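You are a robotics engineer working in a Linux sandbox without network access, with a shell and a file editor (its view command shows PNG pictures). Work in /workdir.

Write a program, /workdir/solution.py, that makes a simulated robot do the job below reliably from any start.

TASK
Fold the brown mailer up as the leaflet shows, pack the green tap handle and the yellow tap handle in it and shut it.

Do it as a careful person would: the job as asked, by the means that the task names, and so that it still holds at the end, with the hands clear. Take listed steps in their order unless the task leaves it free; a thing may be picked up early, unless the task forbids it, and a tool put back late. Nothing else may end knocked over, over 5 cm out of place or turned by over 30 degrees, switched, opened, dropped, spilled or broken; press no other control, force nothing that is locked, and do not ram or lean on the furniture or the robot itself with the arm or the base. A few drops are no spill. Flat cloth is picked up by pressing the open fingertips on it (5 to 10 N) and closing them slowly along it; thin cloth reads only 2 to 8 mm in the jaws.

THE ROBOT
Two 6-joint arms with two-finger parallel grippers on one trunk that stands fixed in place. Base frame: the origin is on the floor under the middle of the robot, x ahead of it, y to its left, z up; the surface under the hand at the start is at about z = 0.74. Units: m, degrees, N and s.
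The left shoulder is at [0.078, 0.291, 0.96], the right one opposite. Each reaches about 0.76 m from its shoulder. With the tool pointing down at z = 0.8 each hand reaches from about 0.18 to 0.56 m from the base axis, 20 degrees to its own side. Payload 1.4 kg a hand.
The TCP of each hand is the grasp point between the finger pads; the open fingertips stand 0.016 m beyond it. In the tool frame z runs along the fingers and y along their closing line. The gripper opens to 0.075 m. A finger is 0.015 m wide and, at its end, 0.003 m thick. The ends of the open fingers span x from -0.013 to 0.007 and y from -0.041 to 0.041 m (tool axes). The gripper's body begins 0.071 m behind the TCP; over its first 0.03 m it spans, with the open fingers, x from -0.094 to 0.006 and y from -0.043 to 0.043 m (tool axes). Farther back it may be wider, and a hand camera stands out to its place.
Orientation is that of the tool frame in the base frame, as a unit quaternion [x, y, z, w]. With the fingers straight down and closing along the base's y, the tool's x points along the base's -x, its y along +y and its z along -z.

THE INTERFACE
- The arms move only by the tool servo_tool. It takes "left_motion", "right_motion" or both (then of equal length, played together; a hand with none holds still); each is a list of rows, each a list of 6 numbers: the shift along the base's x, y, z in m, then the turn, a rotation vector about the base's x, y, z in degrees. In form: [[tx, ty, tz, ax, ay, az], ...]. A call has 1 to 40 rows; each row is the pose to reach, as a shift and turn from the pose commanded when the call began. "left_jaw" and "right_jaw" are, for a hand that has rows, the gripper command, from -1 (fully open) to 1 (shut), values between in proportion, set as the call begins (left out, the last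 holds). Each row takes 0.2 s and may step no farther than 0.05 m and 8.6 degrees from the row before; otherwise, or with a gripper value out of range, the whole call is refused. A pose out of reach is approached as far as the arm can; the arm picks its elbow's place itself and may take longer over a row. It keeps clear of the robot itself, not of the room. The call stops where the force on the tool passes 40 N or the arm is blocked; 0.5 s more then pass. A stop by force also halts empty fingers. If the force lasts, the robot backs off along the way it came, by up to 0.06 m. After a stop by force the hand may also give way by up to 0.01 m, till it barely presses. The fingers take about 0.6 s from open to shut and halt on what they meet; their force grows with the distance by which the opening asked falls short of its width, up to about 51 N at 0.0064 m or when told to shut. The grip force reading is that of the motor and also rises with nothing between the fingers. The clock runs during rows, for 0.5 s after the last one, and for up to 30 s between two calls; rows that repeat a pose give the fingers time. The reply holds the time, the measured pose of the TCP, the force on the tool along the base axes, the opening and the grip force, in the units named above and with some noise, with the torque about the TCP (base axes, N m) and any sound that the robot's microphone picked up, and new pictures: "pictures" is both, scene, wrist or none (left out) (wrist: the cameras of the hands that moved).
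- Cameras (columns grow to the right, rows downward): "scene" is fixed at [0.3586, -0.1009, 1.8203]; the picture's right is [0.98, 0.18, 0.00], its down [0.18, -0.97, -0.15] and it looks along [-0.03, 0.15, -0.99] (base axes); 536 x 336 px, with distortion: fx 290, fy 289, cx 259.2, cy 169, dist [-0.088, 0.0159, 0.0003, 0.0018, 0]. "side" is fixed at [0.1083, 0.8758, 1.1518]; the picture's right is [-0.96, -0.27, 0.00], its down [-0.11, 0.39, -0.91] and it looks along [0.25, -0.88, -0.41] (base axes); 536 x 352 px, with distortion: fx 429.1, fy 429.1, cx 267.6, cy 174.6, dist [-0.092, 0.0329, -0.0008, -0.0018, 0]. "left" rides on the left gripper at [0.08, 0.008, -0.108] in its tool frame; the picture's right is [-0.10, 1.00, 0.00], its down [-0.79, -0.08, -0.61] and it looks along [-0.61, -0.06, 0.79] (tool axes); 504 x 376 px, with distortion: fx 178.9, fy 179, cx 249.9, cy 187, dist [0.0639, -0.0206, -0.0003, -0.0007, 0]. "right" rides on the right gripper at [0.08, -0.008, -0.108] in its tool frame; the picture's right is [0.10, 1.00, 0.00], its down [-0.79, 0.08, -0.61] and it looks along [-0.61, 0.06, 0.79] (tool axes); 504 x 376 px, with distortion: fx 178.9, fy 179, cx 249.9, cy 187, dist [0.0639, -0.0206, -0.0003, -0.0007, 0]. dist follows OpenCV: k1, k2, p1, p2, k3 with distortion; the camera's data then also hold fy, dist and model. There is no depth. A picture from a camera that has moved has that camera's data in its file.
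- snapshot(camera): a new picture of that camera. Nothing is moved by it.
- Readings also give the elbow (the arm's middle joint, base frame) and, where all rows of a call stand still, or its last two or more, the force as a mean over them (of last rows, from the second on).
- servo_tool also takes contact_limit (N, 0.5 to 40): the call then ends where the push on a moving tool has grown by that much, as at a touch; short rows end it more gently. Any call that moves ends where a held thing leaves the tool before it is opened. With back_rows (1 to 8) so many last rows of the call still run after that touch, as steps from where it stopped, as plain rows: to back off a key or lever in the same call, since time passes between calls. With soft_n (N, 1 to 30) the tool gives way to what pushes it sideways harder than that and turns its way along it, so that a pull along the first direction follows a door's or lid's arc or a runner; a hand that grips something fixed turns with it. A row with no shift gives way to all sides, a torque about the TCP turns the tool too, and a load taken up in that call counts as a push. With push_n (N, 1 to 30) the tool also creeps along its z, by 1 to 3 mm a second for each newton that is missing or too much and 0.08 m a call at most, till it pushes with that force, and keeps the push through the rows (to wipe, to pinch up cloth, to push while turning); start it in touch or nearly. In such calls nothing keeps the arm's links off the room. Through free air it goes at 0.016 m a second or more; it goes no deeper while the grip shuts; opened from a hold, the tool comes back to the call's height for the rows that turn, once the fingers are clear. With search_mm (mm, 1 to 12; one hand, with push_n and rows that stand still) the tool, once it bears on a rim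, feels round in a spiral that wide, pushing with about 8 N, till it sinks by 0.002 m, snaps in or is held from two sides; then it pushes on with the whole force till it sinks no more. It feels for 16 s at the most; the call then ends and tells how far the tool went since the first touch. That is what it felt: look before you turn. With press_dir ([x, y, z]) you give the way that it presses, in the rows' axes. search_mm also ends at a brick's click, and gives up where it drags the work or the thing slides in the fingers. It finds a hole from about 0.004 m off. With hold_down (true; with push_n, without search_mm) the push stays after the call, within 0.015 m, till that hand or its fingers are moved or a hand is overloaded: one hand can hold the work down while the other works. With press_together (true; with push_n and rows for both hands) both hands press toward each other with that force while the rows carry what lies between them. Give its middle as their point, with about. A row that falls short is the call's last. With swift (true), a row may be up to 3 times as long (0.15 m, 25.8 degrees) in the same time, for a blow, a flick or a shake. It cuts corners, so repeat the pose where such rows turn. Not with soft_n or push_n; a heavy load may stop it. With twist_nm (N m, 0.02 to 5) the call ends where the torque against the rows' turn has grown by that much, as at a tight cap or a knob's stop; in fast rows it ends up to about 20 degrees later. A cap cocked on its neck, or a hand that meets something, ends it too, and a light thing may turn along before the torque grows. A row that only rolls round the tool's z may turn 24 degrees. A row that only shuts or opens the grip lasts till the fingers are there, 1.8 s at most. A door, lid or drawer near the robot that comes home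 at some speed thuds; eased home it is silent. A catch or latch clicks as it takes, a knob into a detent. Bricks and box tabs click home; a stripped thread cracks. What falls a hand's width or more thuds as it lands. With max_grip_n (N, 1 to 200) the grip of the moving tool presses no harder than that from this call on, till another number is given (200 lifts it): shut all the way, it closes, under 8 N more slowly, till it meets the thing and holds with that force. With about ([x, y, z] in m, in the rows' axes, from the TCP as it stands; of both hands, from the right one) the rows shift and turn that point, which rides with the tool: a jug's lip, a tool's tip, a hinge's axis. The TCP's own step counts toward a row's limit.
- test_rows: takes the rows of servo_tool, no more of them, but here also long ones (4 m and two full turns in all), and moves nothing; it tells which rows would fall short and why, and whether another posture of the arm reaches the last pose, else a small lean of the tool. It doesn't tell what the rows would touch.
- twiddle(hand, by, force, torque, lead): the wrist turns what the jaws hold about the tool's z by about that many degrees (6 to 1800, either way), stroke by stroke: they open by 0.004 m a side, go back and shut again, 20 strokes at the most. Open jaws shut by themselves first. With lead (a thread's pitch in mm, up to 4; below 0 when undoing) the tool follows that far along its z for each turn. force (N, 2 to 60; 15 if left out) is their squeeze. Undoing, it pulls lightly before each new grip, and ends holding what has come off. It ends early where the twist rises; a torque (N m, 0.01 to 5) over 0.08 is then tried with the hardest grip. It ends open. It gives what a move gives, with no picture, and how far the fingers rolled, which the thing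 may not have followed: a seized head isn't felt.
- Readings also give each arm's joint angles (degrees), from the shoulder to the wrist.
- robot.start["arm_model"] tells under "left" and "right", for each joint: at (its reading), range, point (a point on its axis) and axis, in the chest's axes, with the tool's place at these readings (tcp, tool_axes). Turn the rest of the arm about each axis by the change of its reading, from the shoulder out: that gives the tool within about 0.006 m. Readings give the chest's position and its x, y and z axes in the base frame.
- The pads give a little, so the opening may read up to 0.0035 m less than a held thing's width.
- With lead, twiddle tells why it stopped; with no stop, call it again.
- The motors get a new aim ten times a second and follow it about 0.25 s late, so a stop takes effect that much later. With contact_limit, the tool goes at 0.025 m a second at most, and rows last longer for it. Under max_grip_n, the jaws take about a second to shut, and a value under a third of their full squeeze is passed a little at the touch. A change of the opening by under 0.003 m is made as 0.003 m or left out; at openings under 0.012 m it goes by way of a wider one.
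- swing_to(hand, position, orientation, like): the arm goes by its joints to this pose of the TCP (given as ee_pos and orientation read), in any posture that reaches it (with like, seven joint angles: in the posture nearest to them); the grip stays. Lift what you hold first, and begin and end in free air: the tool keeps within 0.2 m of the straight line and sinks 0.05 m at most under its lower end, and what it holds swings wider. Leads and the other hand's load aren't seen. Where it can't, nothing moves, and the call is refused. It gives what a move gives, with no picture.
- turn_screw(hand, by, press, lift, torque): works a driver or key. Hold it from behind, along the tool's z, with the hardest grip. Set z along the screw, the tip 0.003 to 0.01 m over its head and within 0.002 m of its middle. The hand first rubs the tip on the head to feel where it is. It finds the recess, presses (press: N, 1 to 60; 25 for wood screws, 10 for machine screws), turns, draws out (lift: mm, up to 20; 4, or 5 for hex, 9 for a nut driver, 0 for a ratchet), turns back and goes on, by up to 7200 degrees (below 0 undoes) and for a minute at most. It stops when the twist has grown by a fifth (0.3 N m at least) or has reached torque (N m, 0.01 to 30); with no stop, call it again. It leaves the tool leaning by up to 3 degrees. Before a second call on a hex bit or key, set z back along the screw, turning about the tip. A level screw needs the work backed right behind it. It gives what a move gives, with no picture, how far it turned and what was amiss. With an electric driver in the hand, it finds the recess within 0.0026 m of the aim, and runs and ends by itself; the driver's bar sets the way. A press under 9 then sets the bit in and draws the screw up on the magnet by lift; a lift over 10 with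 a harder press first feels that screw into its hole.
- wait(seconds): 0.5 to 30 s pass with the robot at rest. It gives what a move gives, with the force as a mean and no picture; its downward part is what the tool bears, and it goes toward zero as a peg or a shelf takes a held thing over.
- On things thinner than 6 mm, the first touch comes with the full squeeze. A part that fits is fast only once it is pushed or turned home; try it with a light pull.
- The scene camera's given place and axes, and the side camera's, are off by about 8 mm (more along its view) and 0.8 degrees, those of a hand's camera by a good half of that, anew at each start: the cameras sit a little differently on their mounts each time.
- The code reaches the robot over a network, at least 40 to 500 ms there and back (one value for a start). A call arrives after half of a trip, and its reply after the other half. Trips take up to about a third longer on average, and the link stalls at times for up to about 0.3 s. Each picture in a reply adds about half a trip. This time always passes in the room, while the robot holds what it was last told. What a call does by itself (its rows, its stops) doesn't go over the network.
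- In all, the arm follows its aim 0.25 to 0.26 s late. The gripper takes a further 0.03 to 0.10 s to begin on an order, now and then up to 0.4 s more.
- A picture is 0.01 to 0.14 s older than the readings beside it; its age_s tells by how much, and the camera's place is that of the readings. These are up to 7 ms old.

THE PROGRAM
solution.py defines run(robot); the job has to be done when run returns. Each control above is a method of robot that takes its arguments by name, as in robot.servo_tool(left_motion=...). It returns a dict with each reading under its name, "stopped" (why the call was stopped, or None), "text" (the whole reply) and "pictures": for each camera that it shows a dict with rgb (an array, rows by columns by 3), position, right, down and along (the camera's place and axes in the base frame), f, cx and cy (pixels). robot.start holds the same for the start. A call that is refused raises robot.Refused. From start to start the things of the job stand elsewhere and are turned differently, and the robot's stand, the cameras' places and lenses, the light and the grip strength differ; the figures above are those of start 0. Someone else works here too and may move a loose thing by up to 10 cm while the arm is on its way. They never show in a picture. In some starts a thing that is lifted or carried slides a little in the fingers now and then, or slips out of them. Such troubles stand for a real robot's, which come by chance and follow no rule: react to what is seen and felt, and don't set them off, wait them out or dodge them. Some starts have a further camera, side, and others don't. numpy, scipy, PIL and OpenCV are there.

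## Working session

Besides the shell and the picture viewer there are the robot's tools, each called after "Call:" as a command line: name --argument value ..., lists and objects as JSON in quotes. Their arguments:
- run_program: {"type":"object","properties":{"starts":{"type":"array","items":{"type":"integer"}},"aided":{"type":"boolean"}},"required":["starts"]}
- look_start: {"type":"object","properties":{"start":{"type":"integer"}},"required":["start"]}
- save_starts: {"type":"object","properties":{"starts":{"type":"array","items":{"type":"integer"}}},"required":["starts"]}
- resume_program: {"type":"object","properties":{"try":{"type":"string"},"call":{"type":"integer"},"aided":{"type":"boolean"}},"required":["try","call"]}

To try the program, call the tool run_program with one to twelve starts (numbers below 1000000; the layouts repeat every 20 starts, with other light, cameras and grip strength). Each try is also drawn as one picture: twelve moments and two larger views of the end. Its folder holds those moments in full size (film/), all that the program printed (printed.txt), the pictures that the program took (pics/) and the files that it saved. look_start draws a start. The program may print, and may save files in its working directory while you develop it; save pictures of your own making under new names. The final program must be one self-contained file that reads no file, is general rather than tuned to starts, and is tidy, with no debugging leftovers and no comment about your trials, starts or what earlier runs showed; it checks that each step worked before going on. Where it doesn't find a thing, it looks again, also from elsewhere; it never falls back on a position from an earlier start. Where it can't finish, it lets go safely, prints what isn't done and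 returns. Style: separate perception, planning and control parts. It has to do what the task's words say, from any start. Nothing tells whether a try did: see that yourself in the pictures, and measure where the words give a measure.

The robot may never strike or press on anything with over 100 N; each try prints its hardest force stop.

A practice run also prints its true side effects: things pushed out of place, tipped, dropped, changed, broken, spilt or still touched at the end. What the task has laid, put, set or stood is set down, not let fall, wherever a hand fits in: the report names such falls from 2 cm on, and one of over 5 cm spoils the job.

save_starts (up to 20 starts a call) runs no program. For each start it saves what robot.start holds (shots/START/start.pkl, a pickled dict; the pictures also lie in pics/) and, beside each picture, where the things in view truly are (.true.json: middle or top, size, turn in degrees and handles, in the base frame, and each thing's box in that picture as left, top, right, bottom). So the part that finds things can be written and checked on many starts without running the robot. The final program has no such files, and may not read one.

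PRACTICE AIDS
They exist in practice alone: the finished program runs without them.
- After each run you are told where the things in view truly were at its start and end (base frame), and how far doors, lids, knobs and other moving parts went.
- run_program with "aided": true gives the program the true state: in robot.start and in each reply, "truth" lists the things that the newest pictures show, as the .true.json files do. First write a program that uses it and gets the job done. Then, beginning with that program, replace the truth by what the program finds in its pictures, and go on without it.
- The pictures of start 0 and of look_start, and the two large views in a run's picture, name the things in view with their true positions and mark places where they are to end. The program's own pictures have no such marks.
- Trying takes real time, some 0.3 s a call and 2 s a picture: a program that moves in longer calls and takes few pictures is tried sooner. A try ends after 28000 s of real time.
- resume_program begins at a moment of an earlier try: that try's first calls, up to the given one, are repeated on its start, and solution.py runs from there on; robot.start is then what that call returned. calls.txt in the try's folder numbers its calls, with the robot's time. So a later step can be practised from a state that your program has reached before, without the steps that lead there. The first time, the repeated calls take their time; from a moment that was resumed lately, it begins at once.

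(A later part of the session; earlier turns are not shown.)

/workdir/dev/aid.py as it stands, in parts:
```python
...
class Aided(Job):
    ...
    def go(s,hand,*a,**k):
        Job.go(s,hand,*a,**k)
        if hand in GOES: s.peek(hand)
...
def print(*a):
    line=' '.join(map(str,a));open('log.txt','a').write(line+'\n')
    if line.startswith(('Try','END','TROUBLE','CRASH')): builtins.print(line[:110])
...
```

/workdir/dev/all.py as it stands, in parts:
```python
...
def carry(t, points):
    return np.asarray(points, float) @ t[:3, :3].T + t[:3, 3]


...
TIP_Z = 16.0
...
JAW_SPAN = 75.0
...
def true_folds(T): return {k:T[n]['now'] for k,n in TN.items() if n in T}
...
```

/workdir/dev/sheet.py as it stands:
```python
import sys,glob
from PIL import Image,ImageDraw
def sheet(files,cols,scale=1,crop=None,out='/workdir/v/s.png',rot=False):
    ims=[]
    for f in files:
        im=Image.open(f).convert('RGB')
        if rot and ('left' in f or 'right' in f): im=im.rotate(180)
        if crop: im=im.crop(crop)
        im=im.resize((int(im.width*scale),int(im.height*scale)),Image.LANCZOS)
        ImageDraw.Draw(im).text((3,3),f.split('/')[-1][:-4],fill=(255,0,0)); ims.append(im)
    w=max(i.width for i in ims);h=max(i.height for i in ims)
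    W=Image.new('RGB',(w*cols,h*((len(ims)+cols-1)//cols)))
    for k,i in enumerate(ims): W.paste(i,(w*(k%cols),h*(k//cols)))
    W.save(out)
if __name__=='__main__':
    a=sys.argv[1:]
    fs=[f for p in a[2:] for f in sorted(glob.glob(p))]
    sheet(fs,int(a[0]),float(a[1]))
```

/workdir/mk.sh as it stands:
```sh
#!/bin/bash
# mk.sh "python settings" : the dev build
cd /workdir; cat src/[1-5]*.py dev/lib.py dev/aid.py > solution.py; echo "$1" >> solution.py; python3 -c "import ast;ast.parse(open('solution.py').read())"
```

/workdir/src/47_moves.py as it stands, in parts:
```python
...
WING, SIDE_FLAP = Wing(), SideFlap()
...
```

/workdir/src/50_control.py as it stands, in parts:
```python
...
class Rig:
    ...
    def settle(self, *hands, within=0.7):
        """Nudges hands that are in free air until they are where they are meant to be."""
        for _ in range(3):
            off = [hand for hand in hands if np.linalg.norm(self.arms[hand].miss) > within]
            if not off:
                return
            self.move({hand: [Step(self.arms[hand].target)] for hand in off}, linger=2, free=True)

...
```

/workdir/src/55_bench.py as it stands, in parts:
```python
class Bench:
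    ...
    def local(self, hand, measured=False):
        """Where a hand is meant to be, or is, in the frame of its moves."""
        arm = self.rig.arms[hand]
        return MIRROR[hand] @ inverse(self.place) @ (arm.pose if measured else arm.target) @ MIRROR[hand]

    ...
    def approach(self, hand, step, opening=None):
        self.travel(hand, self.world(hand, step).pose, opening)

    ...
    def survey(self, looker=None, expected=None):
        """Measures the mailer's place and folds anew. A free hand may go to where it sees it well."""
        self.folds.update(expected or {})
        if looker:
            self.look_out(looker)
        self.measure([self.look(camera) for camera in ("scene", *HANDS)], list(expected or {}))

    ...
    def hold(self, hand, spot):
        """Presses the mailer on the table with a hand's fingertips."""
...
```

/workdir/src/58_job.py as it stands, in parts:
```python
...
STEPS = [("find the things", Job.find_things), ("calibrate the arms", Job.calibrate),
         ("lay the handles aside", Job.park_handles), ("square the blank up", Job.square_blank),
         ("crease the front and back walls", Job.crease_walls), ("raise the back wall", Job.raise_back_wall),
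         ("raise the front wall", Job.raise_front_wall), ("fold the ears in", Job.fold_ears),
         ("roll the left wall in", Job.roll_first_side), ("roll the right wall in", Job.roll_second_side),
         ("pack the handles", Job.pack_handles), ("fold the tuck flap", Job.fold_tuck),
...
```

Call:
resume_program --try "077_start19" --call 133 --aided true

```text
start 19: the program ran to its end; ended at 307 s after 33 calls; force stops 0; side effects: none; picture: runs/078_start19/film.png
truly, at the start (base frame, m): brown mailer middle [0.262, -0.103, 0.741], turned -102.0 degrees; green tap handle middle [0.48, 0.138, 0.749], turned 78.0 degrees; brown mailer inside top [0.266, -0.104, 0.743], turned -102.0 degrees; yellow tap handle middle [0.46, -0.391, 0.749], turned 98.0 degrees; brown mailer left outer wall middle [0.289, 0.028, 0.741], turned to -0.0 degrees (shut 90.0, open 0.0); brown mailer left wall top middle [0.296, 0.061, 0.741], turned to -0.0 degrees (shut 90.0, open 0.0); brown mailer left front ear middle [0.208, 0.033, 0.741], turned to -0.0 degrees (shut 90.0, open 0.0); brown mailer left inner wall middle [0.302, 0.093, 0.741], turned to -0.0 degrees (shut 90.0, open 0.0); brown mailer left back ear middle [0.365, 0.0, 0.741], turned to 0.0 degrees (shut 90.0, open 0.0); brown mailer front wall middle [0.182, -0.087, 0.741], turned to 0.0 degrees (shut 90.0, open 0.0); brown mailer back wall middle [0.342, -0.12, 0.741], turned to -0.0 degrees (shut 90.0, open 0.0); brown mailer left lid wing middle [0.444, -0.024, 0.741], turned to 0.0 degrees (shut 90.0, open 0.0); brown mailer lid middle [0.421, -0.136, 0.741], turned to -0.0 degrees (shut 90.0, open 0.0); brown mailer right front ear middle [0.158, -0.207, 0.741], turned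 to -0.0 degrees (shut 90.0, open 0.0); brown mailer right outer wall middle [0.235, -0.235, 0.741], turned to -0.0 degrees (shut 90.0, open 0.0); brown mailer right inner wall middle [0.221, -0.3, 0.741], turned to -0.0 degrees (shut 90.0, open 0.0)
truly, at the end (base frame, m): brown mailer middle [0.308, 0.001, 0.742], turned -91.0 degrees; green tap handle middle [0.397, 0.416, 0.749], turned -1.0 degrees; brown mailer inside top [0.312, 0.001, 0.743], turned -91.0 degrees; yellow tap handle middle [0.406, -0.41, 0.749], turned 1.0 degrees; brown mailer right inner wall middle [0.304, -0.2, 0.742], turned to -0.1 degrees (shut 90.0, open 0.0); brown mailer left inner wall middle [0.313, 0.202, 0.742], turned to 0.1 degrees (shut 90.0, open 0.0); brown mailer right wall top middle [0.305, -0.167, 0.742], turned to 0.0 degrees (shut 90.0, open 0.0); brown mailer left wall top middle [0.312, 0.169, 0.742], turned to 0.3 degrees (shut 90.0, open 0.0)
truly, parts that move: brown mailer left outer wall turns from 90 (shut) to 0 (open) degrees: -0 at the start, -0 to 0.5 on the way, 0 at the end; brown mailer left wall top turns from 90 (shut) to 0 (open) degrees: -0 at the start, -0 to 0.3 on the way, 0.3 at the end; brown mailer left front ear turns from 90 (shut) to 0 (open) degrees: -0 at the start, -0 to 0.9 on the way, 0.8 at the end; brown mailer left inner wall turns from 90 (shut) to 0 (open) degrees: -0 at the start, -0 to 0.1 on the way, 0.1 at the end; brown mailer left back ear turns from 90 (shut) to 0 (open) degrees: 0 at the start, 0 to 0.4 on the way, 0.4 at the end; brown mailer front wall turns from 90 (shut) to 0 (open) degrees: 0 at the start, 0 to 0 on the way, 0 at the end; brown mailer back wall turns from 90 (shut) to 0 (open) degrees: -0 at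 the start, -0 to 0.1 on the way, -0 at the end; brown mailer left lid wing turns from 90 (shut) to 0 (open) degrees: 0 at the start, 0 to 0.9 on the way, 0.8 at the end
Try 1 to crease the front and back walls: the crease of the right wing stands at 0 degrees.
TROUBLE 4 could not crease the front and back walls ['persist:2063']
```

```bash
cd /workdir; cat runs/078*/log.txt | cut -c1-150; ls runs/078*/pics | grep right.png | tr '\n' ' '; python3 dev/sheet.py 3 0.8 "runs/078*/pics/*right.png"
```

```text
== 4 crease the front and back walls call 133 t 0
10 crease_walls c142 [310.0, -1.5, -1.2] d[0, 0, 0] 
  c145 r 176,115,19 m-3,0,-1 p0,0,0 o75  
  c150 r 173,115,7 m0,0,-3 p0,0,-2 o75  
  c152 r 170,102,7 m3,-2,0 p0,12,-3 o75  
  c154 r 173,58,50 m-1,-34,-10 p0,7,0 o75  
  c156 r 173,117,53 m0,1,2 p0,0,0 o75  
11 crease_walls c160 [310.0, -1.5, -1.2] d[0, 0, 0] 
Try 1 to crease the front and back walls: the crease of the right wing stands at 0 degrees.
  at ['crease_walls:1799', 'require:2143', 'require:1612']
  state Lw=1
TROUBLE 4 could not crease the front and back walls ['persist:2063']
174_right.png 177_right.png 182_right.png 185_right.png 187_right.png 189_right.png 193_right.png 196_right.png 
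```

View /workdir/v/s.png

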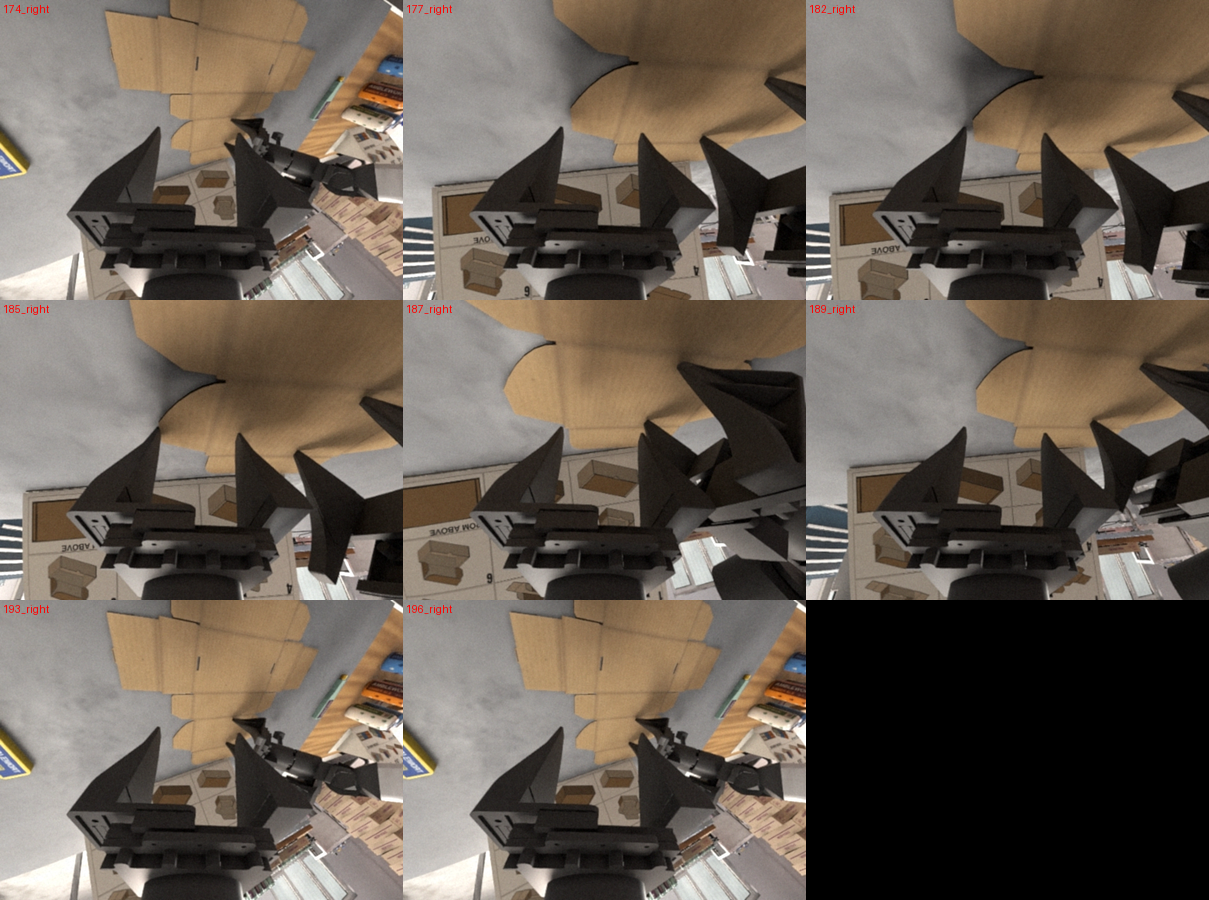

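```bash
cd /workdir; cat > dev/x2.py <<'E'
def trial(s,lean,force,down=2,rise=(2,4,7)):
    hand='right';flap=copy(WING);flap.flick_lean=lean;spy=s.rig.robot
    def nail(): return carry(s.local(hand, measured=True), (5, JAW_SPAN / 2, TIP_Z)) - [0, flap.edge, 0]
    def ang():
        spy.T={};spy.snapshot(camera='right');a=true_folds(spy.T).get('right wing');return '?' if a is None else round(a,1)
    s.go(hand,[flap.nail(10,16)],JAW_SPAN,free=True,speed=10);s.go(hand,[flap.nail(8,10)],free=True);s.rig.settle(hand)
    s.go(hand, [flap.nail(8, -2), flap.nail(8, -2, (0, 0, -down))], speed=3)
    z=nail()[2];out=[f'z{z:.1f}']
    s.go(hand,[flap.nail(-2,z,(0,-2,-down)),flap.nail(-1,z,(0,-force,-down))],speed=3);out.append(f'bite{nail()[1:].round(1)}')
    for r in rise:
        s.go(hand,[flap.nail(-1,z+r,(0,-force,0))],speed=1);out.append(f'{nail()[1:].round(1)}a={ang()}')
    _,b,z=nail();s.go(hand,[flap.nail(b+1,z),flap.nail(10,z+2)],speed=8)
    print(lean,force,*out,'rest',ang())
def exp(s):
    s.hold('left','lid');s.survey('right');s.approach('right',WING.nail(20,40),JAW_SPAN)
    for lean,force in(((7,-18),2),((18,-18),2),((28,-18),2),((7,-8),2),((18,-8),2),((7,-18),4),((18,-18),4),((28,-18),4),((18,-8),4),((18,-18),7)):
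        try: trial(s,lean,force)
        except Trouble as e: print(lean,e)
Aided.exp=exp
STEPS[4]=('exp',exp)
E
./mk.sh "RESUME=('077_start19',4);UNTIL=5;TRIES=1
$(cat dev/x2.py)"
```

```text
(no output)
```

Call:
resume_program --try "077_start19" --call 133 --aided true

```text
start 19: the program ran to its end; ended at 450 s after 150 calls; force stops 0; side effects: handle box lid is still touched; picture: runs/079_start19/film.png
truly, at the start (base frame, m): brown mailer middle [0.262, -0.103, 0.741], turned -102.0 degrees; green tap handle middle [0.48, 0.138, 0.749], turned 78.0 degrees; brown mailer inside top [0.266, -0.104, 0.743], turned -102.0 degrees; yellow tap handle middle [0.46, -0.391, 0.749], turned 98.0 degrees; brown mailer left outer wall middle [0.289, 0.028, 0.741], turned to -0.0 degrees (shut 90.0, open 0.0); brown mailer left wall top middle [0.296, 0.061, 0.741], turned to -0.0 degrees (shut 90.0, open 0.0); brown mailer left front ear middle [0.208, 0.033, 0.741], turned to -0.0 degrees (shut 90.0, open 0.0); brown mailer left inner wall middle [0.302, 0.093, 0.741], turned to -0.0 degrees (shut 90.0, open 0.0); brown mailer left back ear middle [0.365, 0.0, 0.741], turned to 0.0 degrees (shut 90.0, open 0.0); brown mailer front wall middle [0.182, -0.087, 0.741], turned to 0.0 degrees (shut 90.0, open 0.0); brown mailer back wall middle [0.342, -0.12, 0.741], turned to -0.0 degrees (shut 90.0, open 0.0); brown mailer left lid wing middle [0.444, -0.024, 0.741], turned to 0.0 degrees (shut 90.0, open 0.0); brown mailer lid middle [0.421, -0.136, 0.741], turned to -0.0 degrees (shut 90.0, open 0.0); brown mailer right front ear middle [0.158, -0.207, 0.741], turned to -0.0 degrees (shut 90.0, open 0.0); brown mailer right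 outer wall middle [0.235, -0.235, 0.741], turned to -0.0 degrees (shut 90.0, open 0.0); brown mailer right inner wall middle [0.221, -0.3, 0.741], turned to -0.0 degrees (shut 90.0, open 0.0)
truly, at the end (base frame, m): brown mailer middle [0.309, 0.0, 0.742], turned -91.0 degrees; green tap handle middle [0.397, 0.416, 0.749], turned -1.0 degrees; brown mailer inside top [0.313, 0.0, 0.743], turned -91.0 degrees; yellow tap handle middle [0.406, -0.41, 0.749], turned 1.0 degrees; brown mailer lid middle [0.472, -0.004, 0.741], turned to -0.0 degrees (shut 90.0, open 0.0); brown mailer right lid wing middle [0.469, -0.118, 0.742], turned to 0.9 degrees (shut 90.0, open 0.0); brown mailer back wall middle [0.391, -0.002, 0.741], turned to -0.0 degrees (shut 90.0, open 0.0); brown mailer tuck flap middle [0.548, -0.005, 0.742], turned to 0.2 degrees (shut 90.0, open 0.0); brown mailer right back ear middle [0.387, -0.124, 0.742], turned to 0.0 degrees (shut 90.0, open 0.0); brown mailer left lid wing middle [0.474, 0.111, 0.742], turned to 0.8 degrees (shut 90.0, open 0.0); brown mailer left back ear middle [0.393, 0.121, 0.742], turned to 0.4 degrees (shut 90.0, open 0.0); brown mailer right outer wall middle [0.306, -0.133, 0.742], turned to -0.0 degrees (shut 90.0, open 0.0); brown mailer right wall top middle [0.305, -0.167, 0.742], turned to 0.0 degrees (shut 90.0, open 0.0); brown mailer right inner wall middle [0.304, -0.2, 0.742], turned to -0.0 degrees (shut 90.0, open 0.0); brown mailer left outer wall middle [0.312, 0.134, 0.741], turned to 0.0 degrees (shut 90.0, open 0.0); brown mailer left wall top middle [0.313, 0.168, 0.742], turned to 0.2 degrees (shut 90.0, open 0.0)
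truly, parts that move: brown mailer left outer wall turns from 90 (shut) to 0 (open) degrees: -0 at the start, -0 to -0 on the way, 0 at the end; brown mailer left wall top turns from 90 (shut) to 0 (open) degrees: -0 at the start, -0 to 0.3 on the way, 0.2 at the end; brown mailer left front ear turns from 90 (shut) to 0 (open) degrees: -0 at the start, -0 to 0.8 on the way, 0.8 at the end; brown mailer left inner wall turns from 90 (shut) to 0 (open) degrees: -0 at the start, -0 to 0.1 on the way, 0.1 at the end; brown mailer left back ear turns from 90 (shut) to 0 (open) degrees: 0 at the start, 0 to 0.4 on the way, 0.4 at the end; brown mailer front wall turns from 90 (shut) to 0 (open) degrees: 0 at the start, 0 to 0 on the way, 0 at the end; brown mailer back wall turns from 90 (shut) to 0 (open) degrees: -0 at the start, -0 to -0 on the way, -0 at the end; brown mailer left lid wing turns from 90 (shut) to 0 (open) degrees: 0 at the start, 0 to 0.8 on the way, 0.8 at the end
END t 449.9
```

```bash
cd /workdir; cat runs/079*/log.txt | cut -c1-150
```

```text
== 4 exp call 133 t 0
10 ? c141 [310.0, -1.5, -1.2] d[0, 0, 0] 
(7, -18) 2 z0.5 bite[5.7 1. ] [-1.2  3.3]a=0.1 [-4.2  6.1]a=0.1 [-6.2  9.9]a=0.1 rest 0.1
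(18, -18) 2 z0.7 bite[-0.7  1.4] [-1.1  3.3]a=1.8 [-1.   3.5]a=1.8 [-0.7  4.8]a=3.1 rest 1.6
(28, -18) 2 z1.4 bite[-0.1  1.7] [-0.6  2.7]a=1.7 [-0.7  3.3]a=2.5 [-0.6  5.2]a=4.5 rest 1.6
(7, -8) 2 z0.7 bite[5.2 0.8] [-0.8  2.1]a=1.7 [-1.   4.5]a=3.9 [-5.3 12.2]a=1.4 rest 1.4
(18, -8) 2 z1.0 bite[-0.3  1.3] [-0.7  2.4]a=1.3 [-4.2  6.5]a=1.2 [-5.5 10.4]a=1.2 rest 1.2
(7, -18) 4 z0.7 bite[0.9 1.3] [-1.7  4.2]a=1.2 [-15.2   7.1]a=1.0 [-16.7  12.3]a=1.0 rest 1.0
(18, -18) 4 z1.0 bite[-0.8  1.7] [-1.2  4.1]a=3.3 [-1.2  4.5]a=3.7 [-1.1  6.7]a=6.3 rest 1.4
(28, -18) 4 z1.1 bite[-0.7  3.1] [-1.   3.9]a=1.5 [-0.9  4.7]a=2.5 [-1.3  7. ]a=5.0 rest 1.4
(18, -8) 4 z0.9 bite[-0.8  1.6] [-0.9  3.3]a=1.2 [-11.9   7.5]a=1.0 [-14.1  12.7]a=1.0 rest 1.0
(18, -18) 7 z0.9 bite[-1.7  1.8] [-2.1  5.1]a=4.1 [-2.2  5.9]a=5.2 [-2.   7.5]a=6.7 rest 0.9
END t 449.9
```

```bash
cd /workdir; wc -l src/* dev/*.py mk.sh; cat mk.sh; cat src/10_* src/20_*
```

```text
   212 src/10_geometry.py
   162 src/20_kinematics.py
   213 src/30_perception.py
    88 src/32_finding.py
    62 src/35_calibration.py
    63 src/40_planning.py
    91 src/45_routes.py
   354 src/47_moves.py
   226 src/50_control.py
   156 src/55_bench.py
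   436 src/58_job.py
    18 dev/a1.py
    31 dev/a2.py
    19 dev/a3.py
    14 dev/a4.py
    29 dev/a5.py
    10 dev/a6.py
    17 dev/a7.py
    20 dev/a8.py
    14 dev/a9.py
    81 dev/aid.py
  2097 dev/all.py
    10 dev/base.py
    19 dev/d1.py
    13 dev/d10.py
     6 dev/d11.py
    19 dev/d2.py
    13 dev/d3.py
     9 dev/d4.py
     8 dev/d5.py
    12 dev/d6.py
    19 dev/d7.py
    13 dev/d8.py
     8 dev/d9.py
    78 dev/design.py
    55 dev/dry.py
    15 dev/e1.py
    34 dev/e10.py
    24 dev/e11.py
    32 dev/e12.py
    34 dev/e13.py
    23 dev/e14.py
    33 dev/e15.py
    35 dev/e16.py
    27 dev/e17.py
     8 dev/e18.py
    10 dev/e19.py
    25 dev/e2.py
     3 dev/e20.py
    15 dev/e21.py
    26 dev/e22.py
     5 dev/e23.py
    10 dev/e24.py
     7 dev/e25.py
     5 dev/e26.py
     5 dev/e27.py
    10 dev/e3.py
    29 dev/e4.py
    13 dev/e5.py
    38 dev/e6.py
    27 dev/e7.py
    13 dev/e8.py
    38 dev/e9.py
     9 dev/ed.py
    41 dev/fit0.py
    24 dev/grid.py
    11 dev/h1.py
     9 dev/h2.py
    10 dev/h3.py
    11 dev/h4.py
    10 dev/h5.py
     9 dev/h6.py
    25 dev/kin0.py
    14 dev/l.py
   217 dev/lab.py
    34 dev/lib.py
    62 dev/lib0.py
    76 dev/lid.py
    24 dev/p1.py
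    55 dev/rect.py
    10 dev/scan.py
    18 dev/sheet.py
    11 dev/top.py
    13 dev/top2.py
    24 dev/x1.py
    20 dev/x2.py
     3 mk.sh
  5979 total
#!/bin/bash
# mk.sh "python settings" : the dev build
cd /workdir; cat src/[1-5]*.py dev/lib.py dev/aid.py > solution.py; echo "$1" >> solution.py; python3 -c "import ast;ast.parse(open('solution.py').read())"
import re
from copy import copy
from functools import lru_cache

import cv2
import numpy as np
from scipy.ndimage import gaussian_filter1d, map_coordinates
from scipy.optimize import least_squares
from scipy.sparse.csgraph import dijkstra
from scipy.spatial import ConvexHull, cKDTree


class Trouble(Exception):
    """A step cannot be done or did not work."""


class Unreachable(Trouble):
    """An arm cannot get to a pose."""


# ======================================================================================
# Geometry: lengths in mm, angles in degrees, poses as 4 x 4 matrices
# ======================================================================================

HANDS = ("left", "right")
SIDE = {"left": 1, "right": -1}
OTHER = {"left": "right", "right": "left"}
TABLE_Z = 740.0


def sin(angle):
    return np.sin(np.radians(angle))


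def cos(angle):
    return np.cos(np.radians(angle))


def wrap(angle):
    return (angle + 180.0) % 360.0 - 180.0


def unit(v):
    v = np.asarray(v, float)
    return v / (np.linalg.norm(v, axis=-1, keepdims=True) + 1e-12)


def rotation(vector):
    """Rotation matrix of a rotation vector."""
    return cv2.Rodrigues(np.radians(np.asarray(vector, float)))[0]


def rotation_vector(matrix):
    m = matrix[:3, :3]
    v = np.array([m[2, 1] - m[1, 2], m[0, 2] - m[2, 0], m[1, 0] - m[0, 1]]) / 2
    s, c = np.linalg.norm(v), (np.trace(m) - 1) / 2
    if c < -0.99:
        return np.degrees(cv2.Rodrigues(np.ascontiguousarray(m))[0].ravel())
    return np.degrees(v * (np.arctan2(s, c) / s if s > 1e-9 else 1.0))


def pose(matrix=None, position=(0, 0, 0)):
    t = np.eye(4)
    if matrix is not None:
        t[:3, :3] = matrix
    t[:3, 3] = position
    return t


def planar(x, y, yaw, z=TABLE_Z):
    return pose(rotation([0, 0, yaw]), (x, y, z))


def yaw_of(t):
    return np.degrees(np.arctan2(t[1, 0], t[0, 0]))


def place_of(t):
    return np.array([t[0, 3], t[1, 3], yaw_of(t)])


def turn_about(point, vector):
    r = rotation(vector)
    return pose(r, point - r @ point)


def inverse(t):
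    return pose(t[:3, :3].T, -t[:3, :3].T @ t[:3, 3])


def carry(t, points):
    return np.asarray(points, float) @ t[:3, :3].T + t[:3, 3]


def axes(z, x):
    """Tool axes with the fingers along z and the flat side of the fingers toward x."""
    z = unit(z)
    x = unit(np.asarray(x, float) - z * np.dot(x, z))
    return np.stack([x, np.cross(z, x), z], axis=1)


# ======================================================================================
# The mailer. Its frame: origin on the table under the middle of the floor panel,
# x toward the lid, y along the long side, z up.
# ======================================================================================

CARD = 3.0
FRONT_X, BACK_X, LID_X, TUCK_X, BLANK_END = -51.5, 51.5, 112.6, 212.2, 266.5
EAR_Y, WING_Y, OUTER_Y, TOP_Y, INNER_Y, RIM_Y = 99.9, 91.9, 103.3, 164.3, 171.1, 230.0
FRONT_EDGE = -113.0
CUT, FOLD = True, False


def mailer_panels():
    """name: (parent, point on the crease, axis of the crease, outline), parents first."""
    def whole(half, closing):
        back = [(x, -y, half[i - 1][2] if i else closing) for i, (x, y, _) in enumerate(half)]
        return half + back[::-1]

    panels = {
        "floor": (None, None, None, whole([(FRONT_X, OUTER_Y, FOLD), (BACK_X, OUTER_Y, FOLD)], FOLD)),
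        "front": ("floor", (FRONT_X, 0), (0, 1), whole(
            [(-102.5, 2, CUT), (-104, 5.5, CUT), (-107.5, 9.3, CUT), (FRONT_EDGE, 11, CUT),
             (FRONT_EDGE, EAR_Y, FOLD), (FRONT_X, EAR_Y, FOLD)], CUT)),
        "back": ("floor", (BACK_X, 0), (0, -1), whole([(BACK_X, EAR_Y, FOLD), (LID_X, EAR_Y, FOLD)], FOLD)),
        "lid": ("back", (LID_X, 0), (0, -1), whole([(LID_X, WING_Y, FOLD), (TUCK_X, WING_Y, FOLD)], FOLD)),
        "tuck": ("lid", (TUCK_X, 0), (0, -1), whole(
            [(TUCK_X, 88.5, CUT), (248, 88.5, CUT), (256, 85, CUT), (263, 78, CUT), (BLANK_END, 68, CUT)], FOLD)),
    }
    sided = {
        "front ear": ("front", EAR_Y, [(-111.5, EAR_Y, CUT), (-111, 123, CUT), (-96, 146, CUT), (-58, 146, CUT),
                                       (-55, 143, CUT), (-55, EAR_Y, FOLD)]),
        "back ear": ("back", EAR_Y, [(55, EAR_Y, CUT), (55, 143, CUT), (58, 146, CUT), (95, 146, CUT),
                                     (109.5, 124, CUT), (110.5, EAR_Y, FOLD)]),
        "wing": ("lid", WING_Y, [(115, WING_Y, CUT), (116, 101, CUT), (120, 112, CUT), (127, 122, CUT),
                                 (137, 131, CUT), (147, 138, CUT), (157, 144, CUT), (187, 144, CUT),
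                                 (205.5, WING_Y, FOLD)]),
        "outer": ("floor", OUTER_Y, [(-52.5, OUTER_Y, CUT), (-52.5, TOP_Y, FOLD), (52.5, TOP_Y, CUT),
                                     (52.5, OUTER_Y, FOLD)]),
        "top": ("outer", TOP_Y, [(-48.5, TOP_Y, CUT), (-48.3, INNER_Y, FOLD), (48.3, INNER_Y, CUT),
                                 (48.5, TOP_Y, FOLD)]),
        "inner": ("top", INNER_Y, [(-48.3, INNER_Y, CUT), (-46, RIM_Y, CUT), (-10, RIM_Y, CUT), (-9, 233.5, CUT),
                                   (9, 233.5, CUT), (10, RIM_Y, CUT), (46, RIM_Y, CUT), (48.3, INNER_Y, FOLD)]),
    }
    for hand, s in SIDE.items():
        for name, (parent, y, outline) in sided.items():
            parent = parent if parent in panels else f"{hand} {parent}"
            panels[f"{hand} {name}"] = (parent, (0, s * y), (s, 0), [(u, s * v, cut) for u, v, cut in outline])
    return panels


PANELS = mailer_panels()


def panel_poses(folds):
    """Where each panel is in the mailer's frame, as a move from its place in the flat blank."""
    poses = {}
    for name, (parent, point, axis, _) in PANELS.items():
        if parent is None:
            poses[name] = np.eye(4)
        else:
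            poses[name] = poses[parent] @ turn_about(np.array([*point, CARD / 2]),
                                                     np.array([*axis, 0.0]) * folds.get(name, 0.0))
    return poses


def fill(corners, spacing):
    """Points all over a polygon, and along its sides."""
    corners = np.array([c[:2] for c in corners], np.float32)
    grid = np.stack(np.meshgrid(*map(np.arange, corners.min(axis=0), corners.max(axis=0), [spacing] * 2)), axis=-1)
    points = [p for p in grid.reshape(-1, 2) if cv2.pointPolygonTest(corners, tuple(map(float, p)), False) > 0]
    for a, b in zip(corners, np.roll(corners, -1, axis=0)):
        points += list(np.linspace(a, b, int(np.linalg.norm(b - a) / spacing) + 1, endpoint=False))
    return np.array(points)


def at_height(points, z):
    return np.c_[points, np.full(len(points), z)]


def lattice(xs, ys):
    return np.stack(np.meshgrid(xs, ys), axis=-1).reshape(-1, 2)


PANEL_POINTS = {name: at_height(fill(panel[3], 5.0), CARD / 2) for name, panel in PANELS.items()}


def mailer_points(folds):
    return np.vstack([carry(t, PANEL_POINTS[name]) for name, t in panel_poses(folds).items()])


# ======================================================================================
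# A tap handle. Its frame: origin on the table under its middle, x toward the paddle's end.
# The leaflet. Its frame: origin at the middle of its foot, x the way that it leans.
# ======================================================================================

HANDLES = {"green": "left", "yellow": "right"}
HANDLE_TOP, HANDLE_WIDTH = 18.0, 35.0
HANDLE_PROFILE = np.array([(-75, 8), (-61, 8), (-60, 9.5), (-29, 9.8), (-1, 17), (68, 19), (75, 14)])
HANDLE_OUTLINE = np.vstack([HANDLE_PROFILE, HANDLE_PROFILE[::-1] * [1, -1]])
HANDLE_POINTS = np.vstack([at_height(fill(HANDLE_OUTLINE, 8.0), z) for z in (0, HANDLE_TOP)])
LEAFLET_WIDTH, LEAFLET_LENGTH, LEAFLET_LEAN = 420.0, 297.0, 25.0


def on_leaflet(points):
    """Points given by their way up the leaflet and across it."""
    return np.c_[points[:, 0] * sin(LEAFLET_LEAN), points[:, 1], points[:, 0] * cos(LEAFLET_LEAN)]


LEAFLET_POINTS = on_leaflet(lattice(np.linspace(0, LEAFLET_LENGTH, 31), np.linspace(-0.5, 0.5, 43) * LEAFLET_WIDTH))


# ======================================================================================
# Kinematics
# ======================================================================================

JOINTS = [0, 1, 3, 4, 5, 6]
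TIP_Z = 16.0
TIP = np.array([0.0, 0.0, TIP_Z])
LEEWAY = 8.0
JAW_SPAN = 75.0


class Chain:
    """An arm's kinematics, from the model that the robot gives of itself."""

    def __init__(self, model, chest):
        self.rest = np.array(model["at"])[JOINTS]
        self.limits = np.array(model["range"])[JOINTS]
        self.points = carry(chest, np.array(model["point"])[JOINTS] * 1000)
        self.axes = unit(np.array(model["axis"])[JOINTS]) @ chest[:3, :3].T
        x, _, z = model["tool_axes"]
        self.tool = chest @ pose(axes(z, x), np.array(model["tcp"]) * 1000)

    def corrected(self, offsets):
        """The chain of an arm whose joints truly stand so far beyond their readings."""
        chain = copy(self)
        chain.rest = self.rest - offsets
        return chain

    def joints(self, q):
        """The tool's pose, and a point on each joint's axis and that axis."""
        r, t = np.eye(3), np.zeros(3)
        points, directions = np.empty((6, 3)), np.empty((6, 3))
        for i in range(6):
            points[i], directions[i] = r @ self.points[i] + t, r @ self.axes[i]
            r = r @ rotation(self.axes[i] * (q[i] - self.rest[i]))
            t = points[i] - r @ self.points[i]
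        return pose(r, t) @ self.tool, points, directions

    def forward(self, q):
        return self.joints(q)[0]

    def jacobian(self, q, point=(0, 0, 0)):
        """Shift (mm) of a point of the tool and turn (radians) for a radian of each joint."""
        tool, points, directions = self.joints(q)
        return tool, np.vstack([np.cross(directions, carry(tool, point) - points).T, directions.T])

    def weight(self, q):
        """Roughly the torque (N mm) that the arm's weight puts on each joint."""
        tool, points, directions = self.joints(q)
        middles = np.array([(points[1] + points[2]) / 2, (points[2] + points[3]) / 2, points[4],
                            carry(tool, (-30, 0, -100))])
        borne = np.arange(6)[:, None] <= [1, 2, 3, 5]
        return (np.cross(directions[:, None], middles - points[:, None])[..., 2] * borne) @ [-13.7, -9.8, -4.9, -7.8]

    def solve(self, target, seed):
        """Joint angles near the seed that give this pose, or None."""
        q = np.array(seed, float)
        weight = np.array([1, 1, 1, 200, 200, 200.0])
        for _ in range(40):
            tool, jacobian = self.jacobian(q)
            error = weight * np.r_[target[:3, 3] - tool[:3, 3],
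                                   np.radians(rotation_vector(target[:3, :3] @ tool[:3, :3].T))]
            if np.abs(error).max() < 0.01:
                return q
            a = jacobian * weight[:, None]
            step = np.degrees(np.linalg.solve(a.T @ a + np.eye(6), a.T @ error))
            q += step * min(1.0, 20.0 / np.abs(step).max())
        return None

    def reach(self, target, seed, leeway=0.0):
        """Joint angles near the seed and within the limits that give this pose, or None.
        At a limit the fingertips keep their place, and the tool may be turned by the leeway."""
        def errors(q):
            tool = self.forward(q)
            return np.r_[5 * (carry(tool, TIP) - carry(target, TIP)), rotation_vector(target @ inverse(tool))]

        q = self.solve(target, seed)
        if q is not None and self.margin(q) > 2:
            return q
        if leeway:
            low, high = (self.limits + [2, -2]).T
            fit = least_squares(errors, np.clip(seed, low + 0.1, high - 0.1), bounds=(low, high), max_nfev=30)
            return fit.x if np.linalg.norm(fit.fun) < leeway else None

    def posture(self, target, seed, leeway=0.0):
        """Any joint angles within the limits that give this pose, or None."""
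        seeds = (seed, self.rest, seed * [0, 1, 1, 0, 1, 0])
        found = (self.reach(target, start, allowed) for allowed in (0.0, leeway) for start in seeds)
        return next((q for q in found if q is not None), None)

    def margin(self, q):
        """Degrees that are left to the nearest joint limit."""
        return min((q - self.limits[:, 0]).min(), (self.limits[:, 1] - q).min())


def box_points(low, high, spacing=10.0):
    """Points on the faces of a box."""
    ticks = [np.linspace(a, b, max(2, int(round((b - a) / spacing)) + 1)) for a, b in zip(low, high)]
    grid = np.stack(np.meshgrid(*ticks), axis=-1).reshape(-1, 3)
    return grid[((grid == low) | (grid == high)).any(axis=1)]


def finger_points(opening):
    """Points on the finger on the tool's +y side, in the tool's frame."""
    profile = np.array([(16, -4, 2.3), (0, -19, 4.9), (-10, -29, 6.8), (-30, -50, 14), (-40, -68, 18.5),
                        (-50, -94, 23), (-58, -94, 24)])
    points = []
    for z in np.r_[np.arange(16, -10, -3.0), np.arange(-10, -59, -6.0)]:
        heel, thick = (np.interp(-z, -profile[:, 0], profile[:, k]) for k in (1, 2))
        for x in np.linspace(heel, 7, int((7 - heel) / (3 if z > -10 else 7)) + 2):
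            points += [(x, opening / 2 + t, z) for t in (0, thick)]
    return np.array(points)


@lru_cache
def hand_parts(opening):
    """Points on each of the gripper's parts, in the tool's frame: fingers, body, motors, camera."""
    angles, heights = lattice(np.arange(0, 360, 20), np.arange(-190, -85, 10)).T
    finger = finger_points(opening)
    return [finger, finger * [1, -1, 1], box_points((-94, -43, -88), (6, 43, -58)),
            np.c_[-44 + 30 * cos(angles), 30 * sin(angles), heights],
            box_points((-10, -12, -122), (70, 12, -106)), box_points((68, -20, -122), (94, 20, -95))]


def hand_cloud(opening):
    return np.vstack(hand_parts(round(opening)))


def link_balls(chain, q):
    """Middles and radii of balls that cover the arm's links and wrist motors."""
    _, points, directions = chain.joints(q)
    middles = [*np.linspace(points[1], points[2], 8), *np.linspace(points[2], points[3], 10),
               points[3] + 15 * directions[3], points[3] - 15 * directions[3],
               *(points[4] + reach * directions[4] for reach in (-40, -15, 10, 32))]
    return np.array(middles), np.array([45.0] * 8 + [40.0] * 12 + [38.0] * 4)


BALL = unit(box_points((-1, -1, -1), (1, 1, 1), 0.4))


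def arm_parts(chain, q, opening):
    """Points on each of an arm's parts, in the base frame."""
    middles, radii = link_balls(chain, q)
    balls = middles[:, None] + radii[:, None, None] * BALL
    return ([carry(chain.forward(q), part) for part in hand_parts(round(opening))]
            + [link.reshape(-1, 3) for link in np.split(balls, [8, 20])])


def trunk_distance(points):
    """Distance from the space that the robot keeps free before its trunk."""
    beyond = np.stack([points[:, 0] - 165.0, points[:, 2] - 915.0, np.abs(points[:, 1]) - 450.0], axis=1)
    return np.linalg.norm(np.maximum(beyond, 0), axis=1) + np.minimum(beyond.max(axis=1), 0)


HAND_CORNERS = hand_cloud(JAW_SPAN)[ConvexHull(hand_cloud(JAW_SPAN)).vertices]


def trunk_gap(chain, q):
    middles, radii = link_balls(chain, q)
    return min(trunk_distance(carry(chain.forward(q), HAND_CORNERS)).min(), (trunk_distance(middles) - radii)[8:].min())
```

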